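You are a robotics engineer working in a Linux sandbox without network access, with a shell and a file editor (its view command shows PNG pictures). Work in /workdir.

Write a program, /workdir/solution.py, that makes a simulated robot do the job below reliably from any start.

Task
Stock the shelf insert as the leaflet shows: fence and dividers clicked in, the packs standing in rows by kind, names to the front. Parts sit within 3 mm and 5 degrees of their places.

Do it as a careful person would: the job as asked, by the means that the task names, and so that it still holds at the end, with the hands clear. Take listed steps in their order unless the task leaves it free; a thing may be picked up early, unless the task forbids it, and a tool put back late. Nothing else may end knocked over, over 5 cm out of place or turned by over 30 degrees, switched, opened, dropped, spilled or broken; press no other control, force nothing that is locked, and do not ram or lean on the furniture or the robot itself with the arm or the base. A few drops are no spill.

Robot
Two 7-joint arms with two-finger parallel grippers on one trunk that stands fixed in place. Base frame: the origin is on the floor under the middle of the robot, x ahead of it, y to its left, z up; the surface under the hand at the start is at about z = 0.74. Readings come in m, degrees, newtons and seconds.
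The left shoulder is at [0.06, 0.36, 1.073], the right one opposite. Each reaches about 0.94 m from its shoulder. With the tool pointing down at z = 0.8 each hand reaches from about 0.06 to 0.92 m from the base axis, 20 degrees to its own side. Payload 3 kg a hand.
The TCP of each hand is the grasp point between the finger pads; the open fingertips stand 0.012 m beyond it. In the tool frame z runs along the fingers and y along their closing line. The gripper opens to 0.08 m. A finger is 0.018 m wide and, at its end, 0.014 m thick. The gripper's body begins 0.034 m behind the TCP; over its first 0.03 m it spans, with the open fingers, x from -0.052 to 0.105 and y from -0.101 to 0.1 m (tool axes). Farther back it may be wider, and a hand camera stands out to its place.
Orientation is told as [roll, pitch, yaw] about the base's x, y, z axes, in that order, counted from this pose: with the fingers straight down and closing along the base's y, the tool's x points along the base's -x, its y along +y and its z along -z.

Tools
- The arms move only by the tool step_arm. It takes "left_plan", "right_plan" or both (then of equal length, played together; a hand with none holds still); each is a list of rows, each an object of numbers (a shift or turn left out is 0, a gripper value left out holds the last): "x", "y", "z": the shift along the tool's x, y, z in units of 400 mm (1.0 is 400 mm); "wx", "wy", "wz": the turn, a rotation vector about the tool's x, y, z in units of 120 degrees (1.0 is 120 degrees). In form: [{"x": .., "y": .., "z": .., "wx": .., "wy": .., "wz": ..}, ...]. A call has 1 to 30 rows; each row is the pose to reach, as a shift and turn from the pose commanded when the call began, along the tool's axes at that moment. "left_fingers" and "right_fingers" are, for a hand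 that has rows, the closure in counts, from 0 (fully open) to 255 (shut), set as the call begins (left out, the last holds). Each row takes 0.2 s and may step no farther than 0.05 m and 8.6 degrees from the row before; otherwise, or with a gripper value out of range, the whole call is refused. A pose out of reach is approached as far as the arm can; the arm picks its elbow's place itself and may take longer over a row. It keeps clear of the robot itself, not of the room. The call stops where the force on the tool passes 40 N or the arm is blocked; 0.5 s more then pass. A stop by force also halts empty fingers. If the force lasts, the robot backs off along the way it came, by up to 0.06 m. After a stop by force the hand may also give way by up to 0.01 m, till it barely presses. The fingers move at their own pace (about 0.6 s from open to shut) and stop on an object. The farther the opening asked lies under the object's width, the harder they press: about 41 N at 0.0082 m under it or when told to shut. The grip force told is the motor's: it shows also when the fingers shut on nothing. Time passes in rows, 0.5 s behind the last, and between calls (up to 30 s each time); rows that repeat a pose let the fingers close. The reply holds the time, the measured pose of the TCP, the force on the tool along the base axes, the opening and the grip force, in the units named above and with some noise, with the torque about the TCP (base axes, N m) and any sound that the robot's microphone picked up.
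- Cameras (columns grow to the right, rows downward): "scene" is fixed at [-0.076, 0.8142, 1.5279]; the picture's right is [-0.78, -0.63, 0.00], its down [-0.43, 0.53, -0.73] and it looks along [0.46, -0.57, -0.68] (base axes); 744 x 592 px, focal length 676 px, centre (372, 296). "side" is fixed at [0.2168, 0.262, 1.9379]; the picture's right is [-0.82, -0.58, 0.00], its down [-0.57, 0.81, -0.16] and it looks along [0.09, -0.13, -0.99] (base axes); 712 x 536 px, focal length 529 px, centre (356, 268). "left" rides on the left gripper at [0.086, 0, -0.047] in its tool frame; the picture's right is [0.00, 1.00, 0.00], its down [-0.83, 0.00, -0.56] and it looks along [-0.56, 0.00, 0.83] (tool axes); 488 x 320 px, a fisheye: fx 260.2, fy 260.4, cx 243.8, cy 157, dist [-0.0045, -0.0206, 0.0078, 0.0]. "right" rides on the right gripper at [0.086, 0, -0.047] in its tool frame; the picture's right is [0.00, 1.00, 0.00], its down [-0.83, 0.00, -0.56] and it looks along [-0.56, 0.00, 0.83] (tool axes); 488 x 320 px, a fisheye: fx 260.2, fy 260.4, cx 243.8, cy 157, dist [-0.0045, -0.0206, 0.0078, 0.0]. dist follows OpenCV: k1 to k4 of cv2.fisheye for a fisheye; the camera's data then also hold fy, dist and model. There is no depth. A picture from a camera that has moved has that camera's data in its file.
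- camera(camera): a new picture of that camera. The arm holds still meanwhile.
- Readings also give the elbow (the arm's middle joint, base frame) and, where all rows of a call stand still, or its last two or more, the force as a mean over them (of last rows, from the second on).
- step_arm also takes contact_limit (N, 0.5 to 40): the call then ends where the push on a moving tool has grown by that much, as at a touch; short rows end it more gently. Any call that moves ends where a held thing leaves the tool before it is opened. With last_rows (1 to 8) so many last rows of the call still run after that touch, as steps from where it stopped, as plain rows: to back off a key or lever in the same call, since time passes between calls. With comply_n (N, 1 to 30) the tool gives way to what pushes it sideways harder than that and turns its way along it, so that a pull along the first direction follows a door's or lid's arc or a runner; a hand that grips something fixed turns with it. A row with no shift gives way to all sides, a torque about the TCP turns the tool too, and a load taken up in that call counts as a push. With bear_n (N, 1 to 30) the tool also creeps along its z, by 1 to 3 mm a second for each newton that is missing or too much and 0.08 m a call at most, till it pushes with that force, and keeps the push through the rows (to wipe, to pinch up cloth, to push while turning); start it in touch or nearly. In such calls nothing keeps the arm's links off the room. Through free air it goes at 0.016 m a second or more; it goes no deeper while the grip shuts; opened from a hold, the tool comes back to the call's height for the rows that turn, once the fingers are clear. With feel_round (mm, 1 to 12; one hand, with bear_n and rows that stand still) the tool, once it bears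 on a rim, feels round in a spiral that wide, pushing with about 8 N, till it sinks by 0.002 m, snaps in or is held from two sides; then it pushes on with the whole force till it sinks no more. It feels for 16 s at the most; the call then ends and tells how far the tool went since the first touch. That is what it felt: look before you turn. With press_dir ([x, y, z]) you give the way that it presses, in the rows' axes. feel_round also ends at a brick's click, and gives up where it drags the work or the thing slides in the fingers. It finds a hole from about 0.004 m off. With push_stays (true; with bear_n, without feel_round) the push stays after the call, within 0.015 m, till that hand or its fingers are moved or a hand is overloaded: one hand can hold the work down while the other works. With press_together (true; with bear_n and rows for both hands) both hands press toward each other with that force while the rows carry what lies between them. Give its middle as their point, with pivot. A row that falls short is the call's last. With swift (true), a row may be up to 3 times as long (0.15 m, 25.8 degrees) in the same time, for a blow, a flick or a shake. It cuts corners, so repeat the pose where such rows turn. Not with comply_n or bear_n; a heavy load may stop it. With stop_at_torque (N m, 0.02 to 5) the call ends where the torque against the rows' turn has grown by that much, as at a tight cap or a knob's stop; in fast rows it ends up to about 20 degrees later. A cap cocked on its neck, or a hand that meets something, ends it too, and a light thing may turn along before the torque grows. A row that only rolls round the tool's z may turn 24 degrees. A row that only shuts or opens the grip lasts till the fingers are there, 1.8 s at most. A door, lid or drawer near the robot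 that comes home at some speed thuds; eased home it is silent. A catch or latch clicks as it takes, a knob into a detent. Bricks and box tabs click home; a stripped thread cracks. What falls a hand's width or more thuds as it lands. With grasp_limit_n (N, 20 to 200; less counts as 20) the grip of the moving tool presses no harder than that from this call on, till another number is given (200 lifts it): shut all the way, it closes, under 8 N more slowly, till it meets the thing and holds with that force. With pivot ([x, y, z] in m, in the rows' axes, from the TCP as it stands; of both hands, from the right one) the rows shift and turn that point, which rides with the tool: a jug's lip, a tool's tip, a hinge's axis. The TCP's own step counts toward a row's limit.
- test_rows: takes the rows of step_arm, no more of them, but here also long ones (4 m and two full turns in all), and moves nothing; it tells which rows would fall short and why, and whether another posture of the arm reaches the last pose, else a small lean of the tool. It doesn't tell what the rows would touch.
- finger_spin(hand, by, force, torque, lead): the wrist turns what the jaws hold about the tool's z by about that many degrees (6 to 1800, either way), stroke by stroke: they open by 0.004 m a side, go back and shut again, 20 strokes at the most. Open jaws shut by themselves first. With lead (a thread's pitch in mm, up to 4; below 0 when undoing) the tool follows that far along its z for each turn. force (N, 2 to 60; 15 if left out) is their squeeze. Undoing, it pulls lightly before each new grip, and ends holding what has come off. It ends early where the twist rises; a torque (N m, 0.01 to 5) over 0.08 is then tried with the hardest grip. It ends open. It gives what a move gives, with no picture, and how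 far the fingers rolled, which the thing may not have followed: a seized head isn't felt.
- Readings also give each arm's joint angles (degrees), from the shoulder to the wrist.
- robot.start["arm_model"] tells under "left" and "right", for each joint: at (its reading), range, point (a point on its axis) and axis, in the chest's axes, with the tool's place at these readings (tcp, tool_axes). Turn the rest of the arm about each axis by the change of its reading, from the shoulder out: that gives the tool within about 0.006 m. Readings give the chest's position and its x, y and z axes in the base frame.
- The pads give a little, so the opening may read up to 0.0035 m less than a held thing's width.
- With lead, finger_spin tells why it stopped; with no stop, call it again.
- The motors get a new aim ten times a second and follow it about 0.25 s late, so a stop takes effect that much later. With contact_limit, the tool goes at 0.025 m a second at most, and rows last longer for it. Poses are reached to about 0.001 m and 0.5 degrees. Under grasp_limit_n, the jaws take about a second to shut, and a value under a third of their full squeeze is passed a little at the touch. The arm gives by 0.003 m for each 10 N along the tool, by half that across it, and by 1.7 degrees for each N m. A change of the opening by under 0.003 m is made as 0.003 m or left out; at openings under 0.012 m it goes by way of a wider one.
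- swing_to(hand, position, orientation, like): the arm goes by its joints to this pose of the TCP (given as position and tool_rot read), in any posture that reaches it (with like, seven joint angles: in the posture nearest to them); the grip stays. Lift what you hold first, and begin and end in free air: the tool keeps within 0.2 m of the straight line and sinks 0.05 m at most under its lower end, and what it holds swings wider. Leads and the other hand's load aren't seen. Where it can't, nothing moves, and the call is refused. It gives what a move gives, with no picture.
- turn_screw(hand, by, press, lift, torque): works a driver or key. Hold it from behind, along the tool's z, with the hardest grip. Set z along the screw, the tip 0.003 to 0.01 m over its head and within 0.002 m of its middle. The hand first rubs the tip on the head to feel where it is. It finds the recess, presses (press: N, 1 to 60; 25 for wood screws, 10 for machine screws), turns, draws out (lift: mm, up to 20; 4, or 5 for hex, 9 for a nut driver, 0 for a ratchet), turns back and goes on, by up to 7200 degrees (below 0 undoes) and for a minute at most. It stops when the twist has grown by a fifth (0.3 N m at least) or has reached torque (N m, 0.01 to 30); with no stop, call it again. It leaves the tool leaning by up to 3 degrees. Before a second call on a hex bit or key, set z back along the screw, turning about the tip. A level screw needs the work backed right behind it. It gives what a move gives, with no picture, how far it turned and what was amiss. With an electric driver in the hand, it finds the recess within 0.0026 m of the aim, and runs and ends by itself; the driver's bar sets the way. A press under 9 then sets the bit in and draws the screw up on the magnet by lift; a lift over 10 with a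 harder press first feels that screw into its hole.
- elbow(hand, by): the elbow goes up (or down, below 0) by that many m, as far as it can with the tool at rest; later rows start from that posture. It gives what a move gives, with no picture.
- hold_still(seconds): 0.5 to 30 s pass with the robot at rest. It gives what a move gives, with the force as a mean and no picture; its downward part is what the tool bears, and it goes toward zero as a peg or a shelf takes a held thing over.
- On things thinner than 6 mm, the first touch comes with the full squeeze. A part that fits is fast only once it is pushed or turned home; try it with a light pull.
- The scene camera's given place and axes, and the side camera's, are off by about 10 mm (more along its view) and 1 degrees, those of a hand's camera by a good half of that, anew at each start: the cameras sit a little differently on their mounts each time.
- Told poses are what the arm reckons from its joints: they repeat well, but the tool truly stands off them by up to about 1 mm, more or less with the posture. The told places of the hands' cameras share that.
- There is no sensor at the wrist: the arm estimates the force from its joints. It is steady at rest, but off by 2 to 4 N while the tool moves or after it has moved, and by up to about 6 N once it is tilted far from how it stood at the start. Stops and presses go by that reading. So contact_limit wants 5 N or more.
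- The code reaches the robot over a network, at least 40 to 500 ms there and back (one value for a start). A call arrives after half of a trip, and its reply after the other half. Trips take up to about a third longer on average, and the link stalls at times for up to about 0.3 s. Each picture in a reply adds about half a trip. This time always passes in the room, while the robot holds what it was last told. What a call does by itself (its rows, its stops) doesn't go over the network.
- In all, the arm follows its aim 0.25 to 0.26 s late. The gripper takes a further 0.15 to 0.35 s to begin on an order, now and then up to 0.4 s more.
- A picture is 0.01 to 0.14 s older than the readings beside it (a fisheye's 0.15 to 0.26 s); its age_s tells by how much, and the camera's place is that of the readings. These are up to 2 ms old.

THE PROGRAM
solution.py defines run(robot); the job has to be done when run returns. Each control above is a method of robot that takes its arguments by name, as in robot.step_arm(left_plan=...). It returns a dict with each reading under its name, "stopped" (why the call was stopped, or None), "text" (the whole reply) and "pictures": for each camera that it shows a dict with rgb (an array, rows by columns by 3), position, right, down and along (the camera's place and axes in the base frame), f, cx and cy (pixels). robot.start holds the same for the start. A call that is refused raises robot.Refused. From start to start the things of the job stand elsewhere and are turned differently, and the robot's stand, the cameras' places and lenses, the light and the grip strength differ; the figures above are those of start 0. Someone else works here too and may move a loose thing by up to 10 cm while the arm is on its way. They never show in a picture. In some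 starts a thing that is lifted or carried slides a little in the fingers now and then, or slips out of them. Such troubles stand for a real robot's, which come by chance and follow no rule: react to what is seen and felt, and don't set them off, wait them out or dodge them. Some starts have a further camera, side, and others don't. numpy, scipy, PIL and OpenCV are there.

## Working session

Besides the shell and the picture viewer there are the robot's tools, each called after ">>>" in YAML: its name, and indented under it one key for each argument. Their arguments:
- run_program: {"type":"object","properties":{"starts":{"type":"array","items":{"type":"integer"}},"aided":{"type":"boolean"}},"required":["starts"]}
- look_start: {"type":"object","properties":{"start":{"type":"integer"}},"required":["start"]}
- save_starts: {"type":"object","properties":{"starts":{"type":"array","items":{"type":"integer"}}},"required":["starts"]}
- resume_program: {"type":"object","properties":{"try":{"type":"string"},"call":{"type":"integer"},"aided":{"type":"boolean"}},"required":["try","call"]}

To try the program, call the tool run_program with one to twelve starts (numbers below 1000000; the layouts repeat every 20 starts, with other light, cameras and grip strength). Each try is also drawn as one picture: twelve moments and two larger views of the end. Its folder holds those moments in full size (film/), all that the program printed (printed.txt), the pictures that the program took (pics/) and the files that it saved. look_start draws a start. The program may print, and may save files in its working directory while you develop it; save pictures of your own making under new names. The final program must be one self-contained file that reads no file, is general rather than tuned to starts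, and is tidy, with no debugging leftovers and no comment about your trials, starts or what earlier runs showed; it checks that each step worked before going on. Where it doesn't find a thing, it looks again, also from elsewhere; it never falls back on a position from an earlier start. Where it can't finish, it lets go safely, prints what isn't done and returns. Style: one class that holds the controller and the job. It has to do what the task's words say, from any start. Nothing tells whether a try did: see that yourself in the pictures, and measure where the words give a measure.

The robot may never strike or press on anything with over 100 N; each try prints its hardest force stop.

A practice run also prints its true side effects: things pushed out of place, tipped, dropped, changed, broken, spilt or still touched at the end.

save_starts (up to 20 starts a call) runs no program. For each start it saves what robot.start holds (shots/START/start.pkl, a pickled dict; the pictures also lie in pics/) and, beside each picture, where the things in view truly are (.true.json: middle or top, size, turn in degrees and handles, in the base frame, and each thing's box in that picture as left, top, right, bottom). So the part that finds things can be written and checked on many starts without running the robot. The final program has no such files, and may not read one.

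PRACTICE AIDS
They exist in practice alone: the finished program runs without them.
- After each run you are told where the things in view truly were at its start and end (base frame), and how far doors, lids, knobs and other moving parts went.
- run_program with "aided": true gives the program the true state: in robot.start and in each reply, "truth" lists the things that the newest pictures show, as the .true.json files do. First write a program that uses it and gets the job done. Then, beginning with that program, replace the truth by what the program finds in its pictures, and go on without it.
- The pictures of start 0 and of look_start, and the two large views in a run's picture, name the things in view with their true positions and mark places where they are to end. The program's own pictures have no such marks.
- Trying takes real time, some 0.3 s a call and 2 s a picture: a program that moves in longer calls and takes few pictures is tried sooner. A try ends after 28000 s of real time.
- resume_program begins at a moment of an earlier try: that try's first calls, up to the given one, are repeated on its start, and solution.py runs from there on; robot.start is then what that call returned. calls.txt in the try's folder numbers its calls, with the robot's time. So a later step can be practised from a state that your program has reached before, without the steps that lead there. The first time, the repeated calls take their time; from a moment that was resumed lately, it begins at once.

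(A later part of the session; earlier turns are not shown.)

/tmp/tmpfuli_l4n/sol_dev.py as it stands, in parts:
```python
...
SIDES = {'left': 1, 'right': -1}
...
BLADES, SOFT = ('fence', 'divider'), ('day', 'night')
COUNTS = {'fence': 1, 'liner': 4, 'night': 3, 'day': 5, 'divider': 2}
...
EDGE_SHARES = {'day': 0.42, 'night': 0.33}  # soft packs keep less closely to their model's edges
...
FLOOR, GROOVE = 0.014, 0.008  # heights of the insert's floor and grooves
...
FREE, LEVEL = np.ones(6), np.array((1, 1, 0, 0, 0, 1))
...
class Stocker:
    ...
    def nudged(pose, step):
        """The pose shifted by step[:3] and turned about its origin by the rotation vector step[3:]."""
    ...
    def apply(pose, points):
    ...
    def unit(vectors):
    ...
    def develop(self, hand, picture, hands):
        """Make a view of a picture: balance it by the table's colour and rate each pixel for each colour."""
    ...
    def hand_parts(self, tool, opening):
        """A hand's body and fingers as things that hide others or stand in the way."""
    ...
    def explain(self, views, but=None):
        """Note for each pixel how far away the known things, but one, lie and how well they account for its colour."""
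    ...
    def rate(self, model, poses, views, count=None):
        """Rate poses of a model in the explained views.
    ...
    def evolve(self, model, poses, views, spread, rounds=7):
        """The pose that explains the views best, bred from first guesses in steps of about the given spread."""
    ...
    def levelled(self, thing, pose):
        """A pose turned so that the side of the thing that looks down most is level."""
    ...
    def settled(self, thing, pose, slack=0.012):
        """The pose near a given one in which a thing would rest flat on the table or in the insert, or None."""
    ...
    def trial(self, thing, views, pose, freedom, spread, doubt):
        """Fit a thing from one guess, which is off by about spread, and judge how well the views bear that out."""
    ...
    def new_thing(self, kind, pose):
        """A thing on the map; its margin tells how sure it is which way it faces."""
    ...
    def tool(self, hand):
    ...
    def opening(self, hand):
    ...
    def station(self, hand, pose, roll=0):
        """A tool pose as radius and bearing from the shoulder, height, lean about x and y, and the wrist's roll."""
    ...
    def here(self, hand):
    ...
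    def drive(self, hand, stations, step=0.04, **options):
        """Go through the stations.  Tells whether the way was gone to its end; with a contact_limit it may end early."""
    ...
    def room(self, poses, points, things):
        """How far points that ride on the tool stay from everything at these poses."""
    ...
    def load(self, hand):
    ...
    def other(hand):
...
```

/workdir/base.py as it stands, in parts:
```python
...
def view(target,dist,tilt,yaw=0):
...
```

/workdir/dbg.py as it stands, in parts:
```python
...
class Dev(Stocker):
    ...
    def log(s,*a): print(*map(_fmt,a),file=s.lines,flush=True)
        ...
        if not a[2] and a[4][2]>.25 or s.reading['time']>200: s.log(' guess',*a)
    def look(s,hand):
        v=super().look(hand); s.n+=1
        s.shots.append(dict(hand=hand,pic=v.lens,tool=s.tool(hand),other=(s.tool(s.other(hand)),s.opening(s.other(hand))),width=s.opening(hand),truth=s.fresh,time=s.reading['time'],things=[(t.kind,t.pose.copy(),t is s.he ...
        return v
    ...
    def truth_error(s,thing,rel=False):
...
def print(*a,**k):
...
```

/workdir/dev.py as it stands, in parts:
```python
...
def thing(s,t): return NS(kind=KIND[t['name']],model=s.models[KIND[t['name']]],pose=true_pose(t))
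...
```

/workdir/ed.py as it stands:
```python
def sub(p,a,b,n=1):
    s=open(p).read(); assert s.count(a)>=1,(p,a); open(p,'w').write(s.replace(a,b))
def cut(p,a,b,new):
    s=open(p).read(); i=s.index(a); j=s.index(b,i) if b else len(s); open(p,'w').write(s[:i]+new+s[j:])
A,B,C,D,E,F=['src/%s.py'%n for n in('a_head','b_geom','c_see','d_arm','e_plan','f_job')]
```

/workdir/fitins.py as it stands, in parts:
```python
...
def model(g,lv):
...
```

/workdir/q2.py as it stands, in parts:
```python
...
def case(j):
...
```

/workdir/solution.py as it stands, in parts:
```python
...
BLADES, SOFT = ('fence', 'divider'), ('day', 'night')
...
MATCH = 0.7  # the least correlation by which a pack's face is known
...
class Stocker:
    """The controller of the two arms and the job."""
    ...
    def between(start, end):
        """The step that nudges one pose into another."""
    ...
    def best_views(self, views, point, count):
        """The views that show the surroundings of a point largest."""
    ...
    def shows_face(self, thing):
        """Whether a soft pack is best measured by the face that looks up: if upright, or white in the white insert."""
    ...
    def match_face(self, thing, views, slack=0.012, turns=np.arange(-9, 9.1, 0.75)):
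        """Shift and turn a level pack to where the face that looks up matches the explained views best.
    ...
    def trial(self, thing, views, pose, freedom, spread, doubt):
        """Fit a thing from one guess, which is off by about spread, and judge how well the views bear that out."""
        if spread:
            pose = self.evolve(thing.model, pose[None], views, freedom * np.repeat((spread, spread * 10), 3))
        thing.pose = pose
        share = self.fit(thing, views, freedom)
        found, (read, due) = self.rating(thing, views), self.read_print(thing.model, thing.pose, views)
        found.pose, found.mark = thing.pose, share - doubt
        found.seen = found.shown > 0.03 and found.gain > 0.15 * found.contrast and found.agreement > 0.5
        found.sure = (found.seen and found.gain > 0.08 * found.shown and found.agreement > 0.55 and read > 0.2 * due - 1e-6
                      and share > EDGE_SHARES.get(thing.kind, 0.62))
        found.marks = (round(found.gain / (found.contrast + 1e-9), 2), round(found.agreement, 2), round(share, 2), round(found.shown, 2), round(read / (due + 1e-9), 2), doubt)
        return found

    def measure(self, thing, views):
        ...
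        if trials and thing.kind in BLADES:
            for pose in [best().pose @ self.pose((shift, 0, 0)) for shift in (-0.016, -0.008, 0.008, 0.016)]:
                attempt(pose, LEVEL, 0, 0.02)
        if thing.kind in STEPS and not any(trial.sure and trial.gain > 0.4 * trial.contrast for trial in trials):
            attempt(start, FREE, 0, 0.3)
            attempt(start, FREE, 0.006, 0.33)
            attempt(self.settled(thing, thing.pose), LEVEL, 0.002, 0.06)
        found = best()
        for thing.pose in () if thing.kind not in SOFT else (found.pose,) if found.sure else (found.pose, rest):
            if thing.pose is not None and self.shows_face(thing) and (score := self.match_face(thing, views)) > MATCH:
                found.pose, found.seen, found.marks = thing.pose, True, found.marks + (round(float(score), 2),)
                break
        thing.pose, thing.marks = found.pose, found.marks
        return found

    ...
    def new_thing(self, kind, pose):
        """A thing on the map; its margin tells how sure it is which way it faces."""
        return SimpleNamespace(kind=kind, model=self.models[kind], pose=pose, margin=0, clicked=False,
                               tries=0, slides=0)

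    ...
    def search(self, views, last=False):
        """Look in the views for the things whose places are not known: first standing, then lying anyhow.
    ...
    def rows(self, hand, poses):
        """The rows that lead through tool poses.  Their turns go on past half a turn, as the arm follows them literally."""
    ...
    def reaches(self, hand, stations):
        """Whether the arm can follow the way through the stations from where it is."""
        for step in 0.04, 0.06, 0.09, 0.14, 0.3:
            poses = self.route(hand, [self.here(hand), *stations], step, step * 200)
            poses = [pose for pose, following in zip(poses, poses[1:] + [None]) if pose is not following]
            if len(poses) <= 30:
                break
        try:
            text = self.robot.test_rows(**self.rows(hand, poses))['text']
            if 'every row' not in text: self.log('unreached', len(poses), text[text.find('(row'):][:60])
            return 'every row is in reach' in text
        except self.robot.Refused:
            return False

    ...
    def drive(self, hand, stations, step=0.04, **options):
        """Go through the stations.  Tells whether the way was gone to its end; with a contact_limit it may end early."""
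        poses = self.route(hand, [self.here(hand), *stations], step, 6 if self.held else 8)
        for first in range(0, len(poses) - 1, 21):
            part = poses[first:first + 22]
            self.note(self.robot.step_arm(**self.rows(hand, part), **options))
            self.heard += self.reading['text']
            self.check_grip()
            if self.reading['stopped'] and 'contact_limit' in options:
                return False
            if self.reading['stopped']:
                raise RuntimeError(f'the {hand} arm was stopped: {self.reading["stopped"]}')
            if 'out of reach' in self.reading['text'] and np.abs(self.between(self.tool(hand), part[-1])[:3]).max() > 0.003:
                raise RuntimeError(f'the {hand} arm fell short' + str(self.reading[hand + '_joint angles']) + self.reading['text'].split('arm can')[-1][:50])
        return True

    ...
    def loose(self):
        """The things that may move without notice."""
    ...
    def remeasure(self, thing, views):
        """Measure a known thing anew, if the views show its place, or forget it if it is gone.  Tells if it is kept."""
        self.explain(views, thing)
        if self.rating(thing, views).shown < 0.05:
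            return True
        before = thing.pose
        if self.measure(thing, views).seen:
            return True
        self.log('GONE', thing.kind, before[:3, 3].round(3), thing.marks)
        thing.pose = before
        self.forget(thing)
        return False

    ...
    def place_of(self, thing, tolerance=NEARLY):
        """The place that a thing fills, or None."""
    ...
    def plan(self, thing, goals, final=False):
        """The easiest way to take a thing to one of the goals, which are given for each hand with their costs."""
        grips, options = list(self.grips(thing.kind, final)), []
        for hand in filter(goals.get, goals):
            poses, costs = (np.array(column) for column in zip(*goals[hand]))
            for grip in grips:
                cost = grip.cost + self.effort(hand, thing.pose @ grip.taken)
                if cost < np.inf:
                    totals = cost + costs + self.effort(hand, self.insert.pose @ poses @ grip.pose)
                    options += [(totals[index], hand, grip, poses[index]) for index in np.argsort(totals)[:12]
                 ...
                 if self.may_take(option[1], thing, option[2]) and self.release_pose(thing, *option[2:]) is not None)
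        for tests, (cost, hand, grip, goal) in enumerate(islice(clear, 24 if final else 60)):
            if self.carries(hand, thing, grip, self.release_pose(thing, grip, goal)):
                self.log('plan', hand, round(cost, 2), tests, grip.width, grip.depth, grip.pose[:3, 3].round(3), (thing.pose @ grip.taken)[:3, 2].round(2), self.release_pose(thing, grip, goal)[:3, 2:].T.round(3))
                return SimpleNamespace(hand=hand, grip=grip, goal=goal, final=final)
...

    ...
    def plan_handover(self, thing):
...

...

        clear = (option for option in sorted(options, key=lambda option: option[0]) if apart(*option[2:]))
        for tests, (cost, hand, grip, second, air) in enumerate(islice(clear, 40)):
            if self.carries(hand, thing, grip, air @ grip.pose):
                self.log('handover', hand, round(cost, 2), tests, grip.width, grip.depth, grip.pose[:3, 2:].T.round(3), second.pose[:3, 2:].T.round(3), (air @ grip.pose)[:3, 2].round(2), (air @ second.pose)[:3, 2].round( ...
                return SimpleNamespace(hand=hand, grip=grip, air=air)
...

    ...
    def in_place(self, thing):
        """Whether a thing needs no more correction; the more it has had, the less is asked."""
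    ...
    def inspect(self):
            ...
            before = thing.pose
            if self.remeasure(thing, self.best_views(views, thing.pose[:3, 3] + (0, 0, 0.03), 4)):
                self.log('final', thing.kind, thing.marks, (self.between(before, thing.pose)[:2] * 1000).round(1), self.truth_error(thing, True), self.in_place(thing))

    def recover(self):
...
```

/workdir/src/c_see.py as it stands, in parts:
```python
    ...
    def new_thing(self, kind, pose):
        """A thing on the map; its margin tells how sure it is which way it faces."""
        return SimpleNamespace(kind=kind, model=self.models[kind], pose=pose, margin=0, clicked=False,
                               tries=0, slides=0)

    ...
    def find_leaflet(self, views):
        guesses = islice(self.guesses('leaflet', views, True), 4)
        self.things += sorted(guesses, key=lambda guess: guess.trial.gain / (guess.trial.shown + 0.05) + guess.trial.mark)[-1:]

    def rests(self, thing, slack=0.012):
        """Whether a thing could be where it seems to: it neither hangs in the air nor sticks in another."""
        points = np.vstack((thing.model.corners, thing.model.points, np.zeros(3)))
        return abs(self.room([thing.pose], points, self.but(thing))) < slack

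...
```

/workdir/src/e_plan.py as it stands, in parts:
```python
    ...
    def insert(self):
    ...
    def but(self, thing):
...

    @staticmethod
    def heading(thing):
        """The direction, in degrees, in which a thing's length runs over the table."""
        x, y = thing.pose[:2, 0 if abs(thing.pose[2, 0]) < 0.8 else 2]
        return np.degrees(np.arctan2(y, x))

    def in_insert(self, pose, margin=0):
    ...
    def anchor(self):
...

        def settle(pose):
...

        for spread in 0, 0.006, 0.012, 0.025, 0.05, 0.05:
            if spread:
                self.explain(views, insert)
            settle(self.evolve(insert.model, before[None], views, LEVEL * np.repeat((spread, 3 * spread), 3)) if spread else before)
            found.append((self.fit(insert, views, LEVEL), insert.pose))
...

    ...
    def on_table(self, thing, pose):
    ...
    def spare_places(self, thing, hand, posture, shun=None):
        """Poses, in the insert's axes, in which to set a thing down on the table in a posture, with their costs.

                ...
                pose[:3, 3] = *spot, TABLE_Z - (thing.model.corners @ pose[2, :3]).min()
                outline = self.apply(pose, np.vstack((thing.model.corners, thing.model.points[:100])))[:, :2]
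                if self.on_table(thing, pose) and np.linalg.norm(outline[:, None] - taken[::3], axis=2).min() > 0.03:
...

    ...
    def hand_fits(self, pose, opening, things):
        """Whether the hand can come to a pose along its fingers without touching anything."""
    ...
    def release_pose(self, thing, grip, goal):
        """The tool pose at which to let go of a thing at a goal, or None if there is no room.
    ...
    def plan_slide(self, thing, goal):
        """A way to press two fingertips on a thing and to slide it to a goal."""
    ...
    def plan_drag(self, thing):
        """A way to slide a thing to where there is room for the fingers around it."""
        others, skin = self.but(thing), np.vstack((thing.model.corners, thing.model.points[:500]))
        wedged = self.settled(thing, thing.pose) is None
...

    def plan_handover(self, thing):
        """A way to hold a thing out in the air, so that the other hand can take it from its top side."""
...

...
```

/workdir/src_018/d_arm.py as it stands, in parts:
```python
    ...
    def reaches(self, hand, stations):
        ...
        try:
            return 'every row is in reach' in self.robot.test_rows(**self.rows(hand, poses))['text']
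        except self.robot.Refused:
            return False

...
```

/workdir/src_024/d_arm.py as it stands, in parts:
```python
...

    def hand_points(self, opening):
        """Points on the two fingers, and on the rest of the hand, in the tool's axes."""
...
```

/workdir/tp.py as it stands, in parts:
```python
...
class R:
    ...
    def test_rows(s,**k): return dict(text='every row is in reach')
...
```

```bash
cd /workdir; cat v/o33.txt; python - <<'E'
from ed import *
sub(C,'''        found.marks = (round(found.gain / (found.contrast + 1e-9), 2), round(found.agreement, 2), round(share, 2), round(found.shown, 2), round(read / (due + 1e-9), 2), doubt)
''','')
sub(C,'''        for thing.pose in () if thing.kind not in SOFT else (found.pose,) if found.sure else (found.pose, rest):
            if thing.pose is not None and self.shows_face(thing) and (score := self.match_face(thing, views)) > MATCH:
                found.pose, found.seen, found.marks = thing.pose, True, found.marks + (round(float(score), 2),)
                break
        thing.pose, thing.marks = found.pose, found.marks
''','''        if thing.kind in SOFT:
            for pose in [found.pose] if found.sure or rest is None else [found.pose, rest]:
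                thing.pose = pose
                if self.shows_face(thing) and self.match_face(thing, views) > MATCH:
                    found.pose, found.seen = thing.pose, True
                    break
        thing.pose = found.pose
''')
sub(D,''' + str(self.reading[hand + '_joint angles']) + self.reading['text'].split('arm can')[-1][:50])''',')')
sub(D,'''            text = self.robot.test_rows(**self.rows(hand, poses))['text']
            if 'every row' not in text: self.log('unreached', len(poses), text[text.find('(row'):][:60])
            return 'every row is in reach' in text
''','''            return 'every row is in reach' in self.robot.test_rows(**self.rows(hand, poses))['text']
''')
sub(E,"for tests, (cost, hand, grip, goal) in enumerate(islice(clear, 24 if final else 60)):","for _, hand, grip, goal in islice(clear, 24 if final else 60):")
sub(E,"self.log('plan', hand, round(cost, 2), tests,","self.log('plan', hand, round(_, 2), 0,")
sub(E,"for tests, (cost, hand, grip, second, air) in enumerate(islice(clear, 40)):","for _, hand, grip, second, air in islice(clear, 40):")
sub(E,"self.log('handover', hand, round(cost, 2), tests,","self.log('handover', hand, round(_, 2), 0,")
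sub(F,'''            before = thing.pose
            if self.remeasure(thing, self.best_views(views, thing.pose[:3, 3] + (0, 0, 0.03), 4)):
                self.log('final', thing.kind, thing.marks, (self.between(before, thing.pose)[:2] * 1000).round(1), self.truth_error(thing, True), self.in_place(thing))
''','''            self.remeasure(thing, self.best_views(views, thing.pose[:3, 3] + (0, 0, 0.03), 4))
            self.log('final', thing.kind, thing.marks, self.truth_error(thing, True), self.in_place(thing))
''')
sub('dbg.py',"    def look(s,hand):","""    def match_face(s,*a):
        s.score=super().match_face(*a); return s.score
    def measure(s,t,v):
        s.score=0; f=super().measure(t,v)
        t.marks=(round(f.gain/(f.contrast+1e-9),2),round(f.agreement,2),round(f.mark,2),round(f.shown,2),bool(f.sure),round(float(s.score),2)); return f
    def look(s,hand):""")
sub(C,"                               tries=0, slides=0)","                               tries=0, slides=0)")
sub('dev.py',"KIND={","_m=Stocker.measure\ndef _mm(s,t,v):\n    f=_m(s,t,v); t.marks=(f.gain/(f.contrast+1e-9),f.agreement,f.mark,f.shown); return f\nStocker.measure=_mm\nKIND={")
E
cat > mkfinal.py <<'E'
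import glob,re,sys
src=''.join(open(f).read() for f in sorted(glob.glob('/workdir/src/*.py')))
out=''.join(l for l in src.splitlines(True) if not re.match(r'\s*self\.log2?\(',l)).rstrip()+'\n'
assert not re.search(r'self\.log|truth|marks =.*found|self\.n\b',out)
open(sys.argv[1] if len(sys.argv)>1 else '/workdir/solution.py','w').write(out)
E
python mkfinal.py /tmp/final.py; python -m pyflakes /tmp/final.py 2>&1 | head; awk 'length>120' /tmp/final.py | wc -l;  awk 'length>125 {print FILENAME": "FNR": "length}' /tmp/final.py | wc -l; awk 'length>120 {print FNR": "$0}' /tmp/final.py
```

```text
33 | ['liner [-9.2  19.75  2.25] up[ 0. -1. -0.] x[-0.41 -0.91]'] | drag liner [ 0.08 13.05 30.  ] | handover liner ('left', np.float64(5.43), 0, np.float64(0.068), 0.012) | 171
python3.13: No module named pyflakes
39
12
114:             ('front', 'teal', (-60, -45, -34, -45, -16, 45, -60, 45)), ('front', 'teal', (-11.3, 7.5, 27.6, 32), 'DAY')],
220:             return np.array([np.r_[a + (b - a) * (i + 0.5) / n, self.unit(b - a)] for a, b, n in spans for i in range(n)])
227:                 cv2.fillPoly(sheet, [np.int32((shape * 2000 + 360) * 16)], 255 if hole else names.index(colour), shift=4)
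358:         fingers = [('finger', tool @ self.pose(turn=(0, 0, turn)) @ self.pose((0, opening / 2, 0))) for turn in (0, 180)]
359:         return [SimpleNamespace(kind=kind, model=self.models[kind], pose=pose) for kind, pose in [('hand', tool), *fingers]]
382:             pale = vague & (odds[:, WHITE] > 0.7) & (len(self.things) > 1)  # as the floor, the hands and the leaflet are
413:             sums += [(weight * part).sum(1) for part in (odds - view.known[cells], odds, 1, view.colour[cells] != tints)]
418:         return SimpleNamespace(**{key: row[0] for key, row in vars(self.rate(thing.model, thing.pose[None], views)).items()})
532:         return thing.pose[2, 2] > 0.999 or thing.kind == 'day' and abs(thing.pose[2, 1]) > 0.999 and self.in_insert(thing.pose)
550:         colours = self.palette[np.where((ink < 255) & ~around, ink, model.base)] * np.float32(1 - 0.4 * around)[..., None]
554:         grid = np.stack(np.meshgrid(*(np.arange(ticks[0] - more, ticks[-1] + more + 1) * pitch for ticks in (along, across)),
580:         return self.nudged(pose, (0, 0, 0, *Rotation.align_vectors([(0, 0, -1)], [soles[soles[:, 2].argmin()]])[0].as_rotvec()))
602:         found.seen = coloured or thing.kind in BLADES and share > 0.7 and found.agreement > 0.2  # their gloss changes their colour
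603:         found.sure = (coloured and found.gain > 0.08 * found.shown and found.agreement > 0.55 and read > 0.2 * due - 1e-6
725:         """A better guess at a pack: the one that suits the views best of all ways to turn it within about its outline."""
735:         return max(others[:8], key=lambda other: (other.trial.sure, other.trial.mark + other.trial.gain / other.trial.shown))
750:         self.things += sorted(guesses, key=lambda guess: guess.trial.gain / (guess.trial.shown + 0.05) + guess.trial.mark)[-1:]
843:         """The rows that lead through tool poses.  Their turns go on past half a turn, as the arm follows them literally."""
884:         """Go through the stations.  Tells whether the way was gone to its end; with a contact_limit it may end early."""
895:             if 'out of reach' in self.reading['text'] and np.abs(self.between(self.tool(hand), part[-1])[:3]).max() > 0.003:
901:         return self.drive(hand, [self.station(hand, each, self.here(hand)[5]) for each in (pose, *then)], step, **options)
941:             points = np.vstack((points, self.apply(np.linalg.inv(grip), np.vstack((load.model.corners, load.model.points[:200])))))
998:         return self.develop(hand, picture, [part for side in SIDES for part in self.hand_parts(self.tool(side), self.opening(side))])
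1104:         contents = [(thing, np.linalg.inv(before) @ thing.pose) for thing in self.but(insert) if self.in_insert(thing.pose)]
1114:             settle(self.evolve(insert.model, before[None], views, LEVEL * np.repeat((spread, 3 * spread), 3)) if spread else before)
1140:             thing = self.new_thing('day', self.insert.pose @ self.pose((0, 0, FLOOR + self.models['day'].high[1]), (roll, 0, 0)))
1263:                     yield SimpleNamespace(pose=pose, taken=pose @ self.pose(turn=(skew, 0, 0)), width=width, depth=depth,
1273:         """How far to open the fingers to come around a thing among others, or None if there is no room for this grip."""
1275:         if (self.room([taken], self.body_skin, [thing]) > 0.003 and self.room([thing.pose @ grip.pose], shut, [thing]) > 0
1278:                 if self.room([taken], self.hand_points(opening)[0], [thing]) > -0.002 and self.hand_fits(taken, opening, things):
1305:         return np.where((lean < 76) & (strain < 1.05), strain ** 4 + lean / 25 + (lean / 45) ** 2 * (1 - outward), np.inf)
1387:         squeeze = np.clip(self.room([thing.pose], points, others) - 0.001 - 0.001 * wedged, -0.0015 - 0.003 * wedged, 0.001)
1389:         for distance, turn, bearing in product(distances, (0,) if wedged else (0, 0.3, -0.3), np.radians(range(0, 360, 30))):
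1395:             if beyond == far and any(all(self.hand_fits(goal @ grip.taken, grip.width + more, others) for more in (spare, 0.002))
1419:                     options += [(row.min(), hand, grip, second, airs[row.argmin()]) for row, second in zip(totals, seconds)
1572:             goals += [(goal, cost + 4) for goal, cost in self.spare_places(thing, hand, self.levelled(thing, thing.taken_from))]
1576:             clear = ((goal, pose) for goal, _ in goals if (pose := self.release_pose(thing, thing.grip, goal)) is not None)
1641:         amiss = [thing for thing in waiting if self.in_insert(thing.pose, 0.05 * (self.settled(thing, thing.pose) is None))]
1757:             print(f'{kind}: {done} of {COUNTS[kind]} in place' + ('.' if done == COUNTS[kind] else '; the rest is not done.'))
```

```bash
cd /workdir; python - <<'E'
from ed import *
sub(A,"""            ('front', 'teal', (-60, -45, -34, -45, -16, 45, -60, 45)), ('front', 'teal', (-11.3, 7.5, 27.6, 32), 'DAY')],""","""            ('front', 'teal', (-60, -45, -34, -45, -16, 45, -60, 45)),
            ('front', 'teal', (-11.3, 7.5, 27.6, 32), 'DAY')],""")
sub(B,"""            return np.array([np.r_[a + (b - a) * (i + 0.5) / n, self.unit(b - a)] for a, b, n in spans for i in range(n)])""","""            return np.array([np.r_[a + (b - a) * (index + 0.5) / count, self.unit(b - a)]
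                             for a, b, count in spans for index in range(count)])""")
sub(B,"""                cv2.fillPoly(sheet, [np.int32((shape * 2000 + 360) * 16)], 255 if hole else names.index(colour), shift=4)""","""                ink = 255 if hole else names.index(colour)
                cv2.fillPoly(sheet, [np.int32((shape * 2000 + 360) * 16)], ink, shift=4)""")
sub(C,"""        fingers = [('finger', tool @ self.pose(turn=(0, 0, turn)) @ self.pose((0, opening / 2, 0))) for turn in (0, 180)]
        return [SimpleNamespace(kind=kind, model=self.models[kind], pose=pose) for kind, pose in [('hand', tool), *fingers]]""","""        fingers = [tool @ self.pose(turn=(0, 0, turn)) @ self.pose((0, opening / 2, 0)) for turn in (0, 180)]
        return [self.new_thing('hand', tool), *(self.new_thing('finger', pose) for pose in fingers)]""")
sub(C,"""(len(self.things) > 1)  # as the floor, the hands and the leaflet are""","""(len(self.things) > 1)  # floor, hands and leaflet""")
sub(C,"""            sums += [(weight * part).sum(1) for part in (odds - view.known[cells], odds, 1, view.colour[cells] != tints)]""","""            parts = odds - view.known[cells], odds, 1, view.colour[cells] != tints
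            sums += [(weight * part).sum(1) for part in parts]""")
sub(C,"""        return SimpleNamespace(**{key: row[0] for key, row in vars(self.rate(thing.model, thing.pose[None], views)).items()})""","""        ratings = self.rate(thing.model, thing.pose[None], views)
        return SimpleNamespace(**{key: row[0] for key, row in vars(ratings).items()})""")
sub(C,"""        return thing.pose[2, 2] > 0.999 or thing.kind == 'day' and abs(thing.pose[2, 1]) > 0.999 and self.in_insert(thing.pose)""","""        upright, flat = thing.pose[2, 2] > 0.999, abs(thing.pose[2, 1]) > 0.999
        return upright or flat and thing.kind == 'day' and self.in_insert(thing.pose)""")
sub(C,"""        colours = self.palette[np.where((ink < 255) & ~around, ink, model.base)] * np.float32(1 - 0.4 * around)[..., None]""","""        light = np.float32(1 - 0.4 * around)[..., None]
        colours = self.palette[np.where((ink < 255) & ~around, ink, model.base)] * light""")
sub(C,"""        grid = np.stack(np.meshgrid(*(np.arange(ticks[0] - more, ticks[-1] + more + 1) * pitch for ticks in (along, across)),
                                    half[2]), -1)[:, :, 0]""","""        wider = (np.arange(ticks[0] - more, ticks[-1] + more + 1) * pitch for ticks in (along, across))
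        grid = np.stack(np.meshgrid(*wider, half[2]), -1)[:, :, 0]""")
sub(C,"""        return self.nudged(pose, (0, 0, 0, *Rotation.align_vectors([(0, 0, -1)], [soles[soles[:, 2].argmin()]])[0].as_rotvec()))""","""        turn = Rotation.align_vectors([(0, 0, -1)], [soles[soles[:, 2].argmin()]])[0]
        return self.nudged(pose, (0, 0, 0, *turn.as_rotvec()))""")
sub(C,"""        found.seen = coloured or thing.kind in BLADES and share > 0.7 and found.agreement > 0.2  # their gloss changes their colour
        found.sure = (coloured and found.gain > 0.08 * found.shown and found.agreement > 0.55 and read > 0.2 * due - 1e-6
                      and share > EDGE_SHARES.get(thing.kind, 0.62))""","""        glossy = thing.kind in BLADES and share > 0.7 and found.agreement > 0.2  # its edges tell more than its colour
        found.seen = coloured or glossy
        found.sure = (coloured and found.gain > 0.08 * found.shown and found.agreement > 0.55
                      and read > 0.2 * due - 1e-6 and share > EDGE_SHARES.get(thing.kind, 0.62))""")
sub(C,'''"""A better guess at a pack: the one that suits the views best of all ways to turn it within about its outline."""''','''"""A better guess at a pack: of all ways to turn it within about its outline, the one that suits the views."""''')
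sub(C,"""        return max(others[:8], key=lambda other: (other.trial.sure, other.trial.mark + other.trial.gain / other.trial.shown))""","""        return max(others[:8], key=lambda other: (other.trial.sure,
                                                  other.trial.mark + other.trial.gain / (other.trial.shown + 1e-9)))""")
sub(C,"""        guesses = islice(self.guesses('leaflet', views, True), 4)
        self.things += sorted(guesses, key=lambda guess: guess.trial.gain / (guess.trial.shown + 0.05) + guess.trial.mark)[-1:]""",'''        """Put the leaflet's stand on the map, to keep clear of it."""
        guesses = list(islice(self.guesses('leaflet', views, True), 4))
        guesses.sort(key=lambda guess: guess.trial.gain / (guess.trial.shown + 0.05) + guess.trial.mark)
        self.things += guesses[-1:]''')
sub(D,'''"""The rows that lead through tool poses.  Their turns go on past half a turn, as the arm follows them literally."""''','''"""The rows that lead through tool poses.  Their turns run on past half a turn without a jump."""''')
sub(D,'''"""Go through the stations.  Tells whether the way was gone to its end; with a contact_limit it may end early."""''','''"""Go through the stations.  Tells whether the end was reached; with a contact_limit it may stop early."""''')
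sub(D,"""            if 'out of reach' in self.reading['text'] and np.abs(self.between(self.tool(hand), part[-1])[:3]).max() > 0.003:""","""            short = np.abs(self.between(self.tool(hand), part[-1])[:3]).max()
            if 'out of reach' in self.reading['text'] and short > 0.003:""")
sub(D,"""        return self.drive(hand, [self.station(hand, each, self.here(hand)[5]) for each in (pose, *then)], step, **options)""","""        roll = self.here(hand)[5]
        return self.drive(hand, [self.station(hand, each, roll) for each in (pose, *then)], step, **options)""")
sub(D,"""            points = np.vstack((points, self.apply(np.linalg.inv(grip), np.vstack((load.model.corners, load.model.points[:200])))))""","""            points = np.vstack((points, self.apply(np.linalg.inv(grip), self.samples(load, 200))))""")
sub(D,"""        return self.develop(hand, picture, [part for side in SIDES for part in self.hand_parts(self.tool(side), self.opening(side))])""","""        hands = [part for side in SIDES for part in self.hand_parts(self.tool(side), self.opening(side))]
        return self.develop(hand, picture, hands)""")
sub(D,'''    def hand_points(self, opening):''','''    @staticmethod
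    def samples(thing, count=None):
        """A thing's corners and so many points of its surface, in its own axes."""
        return np.vstack((thing.model.corners, thing.model.points[:count]))

    def hand_points(self, opening):''')
sub(C,"np.vstack((thing.model.corners, thing.model.points, np.zeros(3)))","np.vstack((self.samples(thing), np.zeros(3)))")
sub(E,"np.vstack((thing.model.corners, thing.model.points[:100]))","self.samples(thing, 100)")
sub(E,"np.vstack((thing.model.corners, thing.model.points[:500]))","self.samples(thing, 500)")
sub(E,"""        contents = [(thing, np.linalg.inv(before) @ thing.pose) for thing in self.but(insert) if self.in_insert(thing.pose)]""","""        contents = [(thing, np.linalg.inv(before) @ thing.pose)
                    for thing in self.but(insert) if self.in_insert(thing.pose)]""")
sub(E,"""            if spread:
                self.explain(views, insert)
            settle(self.evolve(insert.model, before[None], views, LEVEL * np.repeat((spread, 3 * spread), 3)) if spread else before)""","""            if spread:
                self.explain(views, insert)
                settle(self.evolve(insert.model, before[None], views, LEVEL * np.repeat((spread, 3 * spread), 3)))""")
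sub(E,"""            thing = self.new_thing('day', self.insert.pose @ self.pose((0, 0, FLOOR + self.models['day'].high[1]), (roll, 0, 0)))""","""            lying = self.pose((0, 0, FLOOR + self.models['day'].high[1]), (roll, 0, 0))
            thing = self.new_thing('day', self.insert.pose @ lying)""")
sub(E,"""                    yield SimpleNamespace(pose=pose, taken=pose @ self.pose(turn=(skew, 0, 0)), width=width, depth=depth,
                                          shallow=shallow, cost=cost, openings={})""","""                    yield SimpleNamespace(pose=pose, taken=pose @ self.pose(turn=(skew, 0, 0)), width=width,
                                          depth=depth, shallow=shallow, cost=cost, openings={})""")
sub(E,'''"""How far to open the fingers to come around a thing among others, or None if there is no room for this grip."""''','''"""How far to open the fingers to come around a thing among others, or None if there is no room for that."""''')
sub(E,"""        if (self.room([taken], self.body_skin, [thing]) > 0.003 and self.room([thing.pose @ grip.pose], shut, [thing]) > 0
                and self.room([taken], shut, things) > 0):""","""        if (self.room([taken], self.body_skin, [thing]) > 0.003
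                and self.room([thing.pose @ grip.pose], shut, [thing]) > 0 and self.room([taken], shut, things) > 0):""")
sub(E,"""                if self.room([taken], self.hand_points(opening)[0], [thing]) > -0.002 and self.hand_fits(taken, opening, things):""","""                fingers = self.hand_points(opening)[0]
                if self.room([taken], fingers, [thing]) > -0.002 and self.hand_fits(taken, opening, things):""")
sub(E,"""        return np.where((lean < 76) & (strain < 1.05), strain ** 4 + lean / 25 + (lean / 45) ** 2 * (1 - outward), np.inf)""","""        cost = strain ** 4 + lean / 25 + (lean / 45) ** 2 * (1 - outward)
        return np.where((lean < 76) & (strain < 1.05), cost, np.inf)""")
cut(E,"        squeeze = np.clip(","    def plan_handover",'''        turns, give, most = ((0,), 0.002, 0.0045) if wedged else ((0, 0.3, -0.3), 0.001, 0.0015)
        squeeze = np.clip(self.room([thing.pose], points, others) - give, -most, 0.001)

        def goals(distances):
            for distance, turn, bearing in product(distances, turns, np.radians(range(0, 360, 30))):
                step = np.array((distance * np.cos(bearing), distance * np.sin(bearing), 0, 0, 0, turn))
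                shares = np.linspace(0, 1, 6 + int(distance / 0.02))[1:]
                poses = [self.nudged(thing.pose, step * share) for share in shares]
                if self.on_table(thing, poses[-1]) and self.room(poses, points, others) > squeeze:
                    yield poses[-1]

        def fits(grip, goal, spare):
            return all(self.hand_fits(goal @ grip.taken, grip.width + more, others) for more in (spare, 0.002))

        for distances in (*np.arange(0.008, 0.03, 0.003), 0.04, 0.06, 0.09), (0.13, 0.18):
            for spare, goal in product((0.024, 0.011, 0.003), goals(distances)):
                if any(fits(grip, goal, spare) for grip in grips) and (plan := self.plan_slide(thing, goal)):
                    return plan
        return None

''')
sub(E,"""                    options += [(row.min(), hand, grip, second, airs[row.argmin()]) for row, second in zip(totals, seconds)
""","""                    options += [(row.min(), hand, grip, second, airs[row.argmin()])
                                for row, second in zip(totals, seconds)
""")
sub(F,"""            goals += [(goal, cost + 4) for goal, cost in self.spare_places(thing, hand, self.levelled(thing, thing.taken_from))]""","""            posture = self.levelled(thing, thing.taken_from)
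            goals += [(goal, cost + 4) for goal, cost in self.spare_places(thing, hand, posture)]""")
sub(F,"""            clear = ((goal, pose) for goal, _ in goals if (pose := self.release_pose(thing, thing.grip, goal)) is not None)
            for goal, pose in islice(clear, 30):""","""            releases = ((goal, self.release_pose(thing, thing.grip, goal)) for goal, _ in goals)
            for goal, pose in islice((pair for pair in releases if pair[1] is not None), 30):""")
sub(F,"""        amiss = [thing for thing in waiting if self.in_insert(thing.pose, 0.05 * (self.settled(thing, thing.pose) is None))]""","""        amiss = [thing for thing in waiting
                 if self.in_insert(thing.pose, 0.05 * (self.settled(thing, thing.pose) is None))]""")
sub(F,"""            print(f'{kind}: {done} of {COUNTS[kind]} in place' + ('.' if done == COUNTS[kind] else '; the rest is not done.'))""","""            rest = '' if done == COUNTS[kind] else '; the rest is not done'
            print(f'{kind}: {done} of {COUNTS[kind]} in place{rest}.')""")
sub(C,"""        return SimpleNamespace(kind=kind, model=self.models[kind], pose=pose, margin=0, clicked=False,
                               tries=0, slides=0)""","""        return SimpleNamespace(kind=kind, model=self.models[kind], pose=pose, margin=0, clicked=False,
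                               tries=0, slides=0)""")
E
python mkfinal.py /tmp/final.py; awk 'length>120 {print FNR": "$0}' /tmp/final.py; cd /tmp; python -c "import final"; cd /workdir; export OMP_NUM_THREADS=1
(timeout 500 python r4.py 32,30,54,19,14,45 > v/o32.txt 2>&1 &) ; timeout 500 python r5.py 45 19 28; python tq.py 0; cat r6.py;  grep -E '^[0-9]+ 0' v/o32.txt
```

```text
45 | ['liner [12.19  8.74  6.33] up[-0.    0.42  0.91] x[-0.01 -1.  ]'] | drag liner [ 0. -2.  0.] | aside liner [ 0.52 -0.09]>[ 0.57 -0.36] up=1 | w0.045 d0.012 [ 0.28  0.25 -0.93] | 19
19 | ['day [-11.04   0.49   3.1 ] up[-0.  1. -0.] x[1. 0.]'] | drag day [0.  1.7 0. ] | aside day [0.44 0.13]>[0.56 0.47] up=0 | w0.079 d0.012 [-0. -0. -1.] | 43
28 | ['day [-11.58  -0.6    3.1 ] up[0. 1. 0.] x[ 0. -1.]'] | drag day [6. 0. 0.] | handover day ('right', np.float64(5.13), 0, np.float64(0.079), 0.018) | 21
0
  aside day [0.38 0.35]>[ 0.71 -0.39] up=1
  handover divider ('left', np.float64(5.62), 0, 0.006, 0.0053)
  25
from rp import *
import re
np.set_printoptions(suppress=True,precision=3)
runs=sorted(glob.glob('runs/024_*')+glob.glob('runs/023_*')+glob.glob('runs/022_*'))[::-1]
for j,r in enumerate(runs):
    if j%2!=int(sys.argv[1]) or j>=int(sys.argv[2]): continue
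    run=r.split('/')[1]; s,S=load(run); n=int(re.search(r'^== .* pic (\d+)',open(r+'/log.txt').read(),re.M).group(1)); n=min(n,30); t0=time.time()
    V=[at(s,S,i) for i in range(n)]; at(s,S,n); old=s.things; s.things=[s.insert]; G=[]; s.log2=lambda *a:G.append(a[2])
    s.find_leaflet(V); s.search(V)
    worst=max((min(np.linalg.norm((t.pose-o.pose)[:3,3]) for o in old if o.kind==t.kind),t.kind) for t in s.things)
    print(run,n,{k:s.missing(k) for k in M.COUNTS if s.missing(k)},round(worst[0]*1000,1),worst[1],len(G),round(time.time()-t0),flush=True)
14 023_start210 101 {} ['day t90/90 e[-1. -1.  0.]'] [] [] 13
19 023_start214 111 {} ['day t90/90 e[1. 3. 0.]'] [] [] 13
30 024_start312 237 {} ['day t0/0 e[-3.  5.  0.]'] [] [] 10
32 024_start313 142 {} ['night t44/44 e[ 1.  2. -2.]'] [] [] 13
45 024_start320 210 {} ['liner t25/25 e[-0. -0. -1.]'] [] [] 14
54 024_start326 111 {} ['day t28/20 e[-6.  1. -2.]'] [] [] 26
```

```bash
cd /workdir; export OMP_NUM_THREADS=1; (timeout 300 python r6.py 0 4 > v/o1.txt 2>&1 &); cat > /tmp/p.py <<'E'
import sys; sys.path.insert(0,'/workdir')
from q2 import *
import types
old=types.ModuleType('old'); exec(''.join(open(f).read() for f in sorted(glob.glob('/workdir/src_024/*.py'))),old.__dict__)
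s,t,L,out=case(45); s.things=s.but(t)
for t in s.loose():
    pl=s.place_of(t)
    if pl is None: continue
    t.pose=s.nudged(t.pose,(*np.random.normal(size=2)*.002,0,0,0,.03))
    a=s.plan_slide(t,s.insert.pose@pl); b=old.Stocker.plan_slide(s,t,s.insert.pose@pl)
    print(t.kind,a and a.hand,b and b.hand,a and b and np.abs(a.start-b.start).max().round(5))
E
python /tmp/p.py; sleep 30; cat v/o1.txt; python mkfinal.py; cp -r src src_025; python -c "import solution"; wc solution.py; grep -n "#" solution.py | cut -c1-130
```

```text
liner right right 0.0
liner right right 0.0
night left left 0.0
night left left 0.0
day left left 0.0
day left left 0.0
day left left 0.0
day left left 0.0
day left left 0.0
night left left 0.0
liner right right 0.0
024_start328 30 {} 0.2 day 19 28
  1796  12075 102431 solution.py
20:DOWN = np.diag((-1.0, 1.0, -1.0, 1.0))  # the tool with its fingers straight down
21:TIP = 0.012  # how far the fingertips stand beyond the TCP
23:SAFE_Z = TABLE_Z + 0.105  # nothing that stands on the table or in the insert, but the leaflet, is as high
25:# Pictures for the first survey: the point looked at (y toward the hand's side), distance, tilt and yaw.
29:# Pictures of the insert that calibrate a hand's camera: distance, tilt and yaw.
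36:# Colours as lit from above.  'any' stands for what cannot be foretold.
43:FADED = 0.6  # how far the colour around a print passes for the print's own, as in glare or from afar
46:EDGE_SHARES = {'day': 0.42, 'night': 0.33}  # soft packs keep less closely to their model's edges
47:MATCH = 0.7  # the least correlation by which a pack's face is known
49:FLOOR, GROOVE = 0.014, 0.008  # heights of the insert's floor and grooves
50:BLADE, FOOT = 0.004, 0.006  # thicknesses of the blade and the foot of fence and dividers
51:HOVER = 0.05  # how far back from a grip the hand takes its last look
52:RELEASE = 0.006  # how much wider than a thing the fingers open to let it go
53:LEANS = (0, *range(-2, -13, -1), *range(3, 13, 3))  # degrees by which a pack may lean forward as it is set down
54:# In m and degrees: a pack is at its place; it is as close to it as the task asks; it needs no correction.
56:PRESS = {True: 0.0048, False: 0.0028}  # how far the fingers press on a soft or a rigid thing to slide it
57:LOST_MOTION = 0.0003  # how far they then go beyond its place
58:SLIDING_GAP = 0.03  # how far apart the fingers are then
59:NEIGHBOURHOOD = 0.15  # how far around a thing others may be in the hand's way
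60:LYING = 97  # degrees by which a fence or divider has rolled when it lies on its side
62:ROUNDS = 110  # how many steps the job may take
63:# Shifts, along and across, that are tried in turn when a fence or divider does not go into its groove.
66:# The lanes: offset along the insert's x and distance from pack to pack.
69:# How freely a thing may move along x, y, z and about them.
72:# The room that a finger, from its pad, and the rest of the hand take up: boxes in the tool's axes, in mm.
77:# Boxes of each kind of thing: colour, (x from, to, y from, to, z from, to) and bevel, in mm.
83:    'leaflet': [('white', (-210, 210, -77, 77, -133, 133), 0)],  # a wedge: its front leans back
93:# A face's outward normal and the two directions, right and up, in which its print is given.
97:# Outlines of the letters, each of height 1: x0, y0, x1, y1, ...; a second outline is a hole.
109:# Prints, in mm: face, colour and an outline, a rectangle (left, bottom, right, top) or a word with its rectangle.
143:    # ------------------------------------------------------------------ geometry
216:        model.soles = self.unit(sides[areas > 0.22 * areas.max()])  # outward normals of the sides that it can rest on
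299:    # ------------------------------------------------------------------ cameras
385:            pale = vague & (odds[:, WHITE] > 0.7) & (len(self.things) > 1)  # floor, hands and leaflet
454:        shaded &= (colour[0] == colour[1]) & (light[::-1] > 0.85)  # a white face shows against the insert's shade
610:        glossy = thing.kind in BLADES and share > 0.7 and found.agreement > 0.2  # its edges tell more than its colour
804:    # ------------------------------------------------------------------ arms
1013:    # ------------------------------------------------------------------ looking
1061:    # ------------------------------------------------------------------ the map of things
1187:    # ------------------------------------------------------------------ places
1253:    # ------------------------------------------------------------------ planning
1464:    # ------------------------------------------------------------------ handling
1644:    # ------------------------------------------------------------------ the job
```

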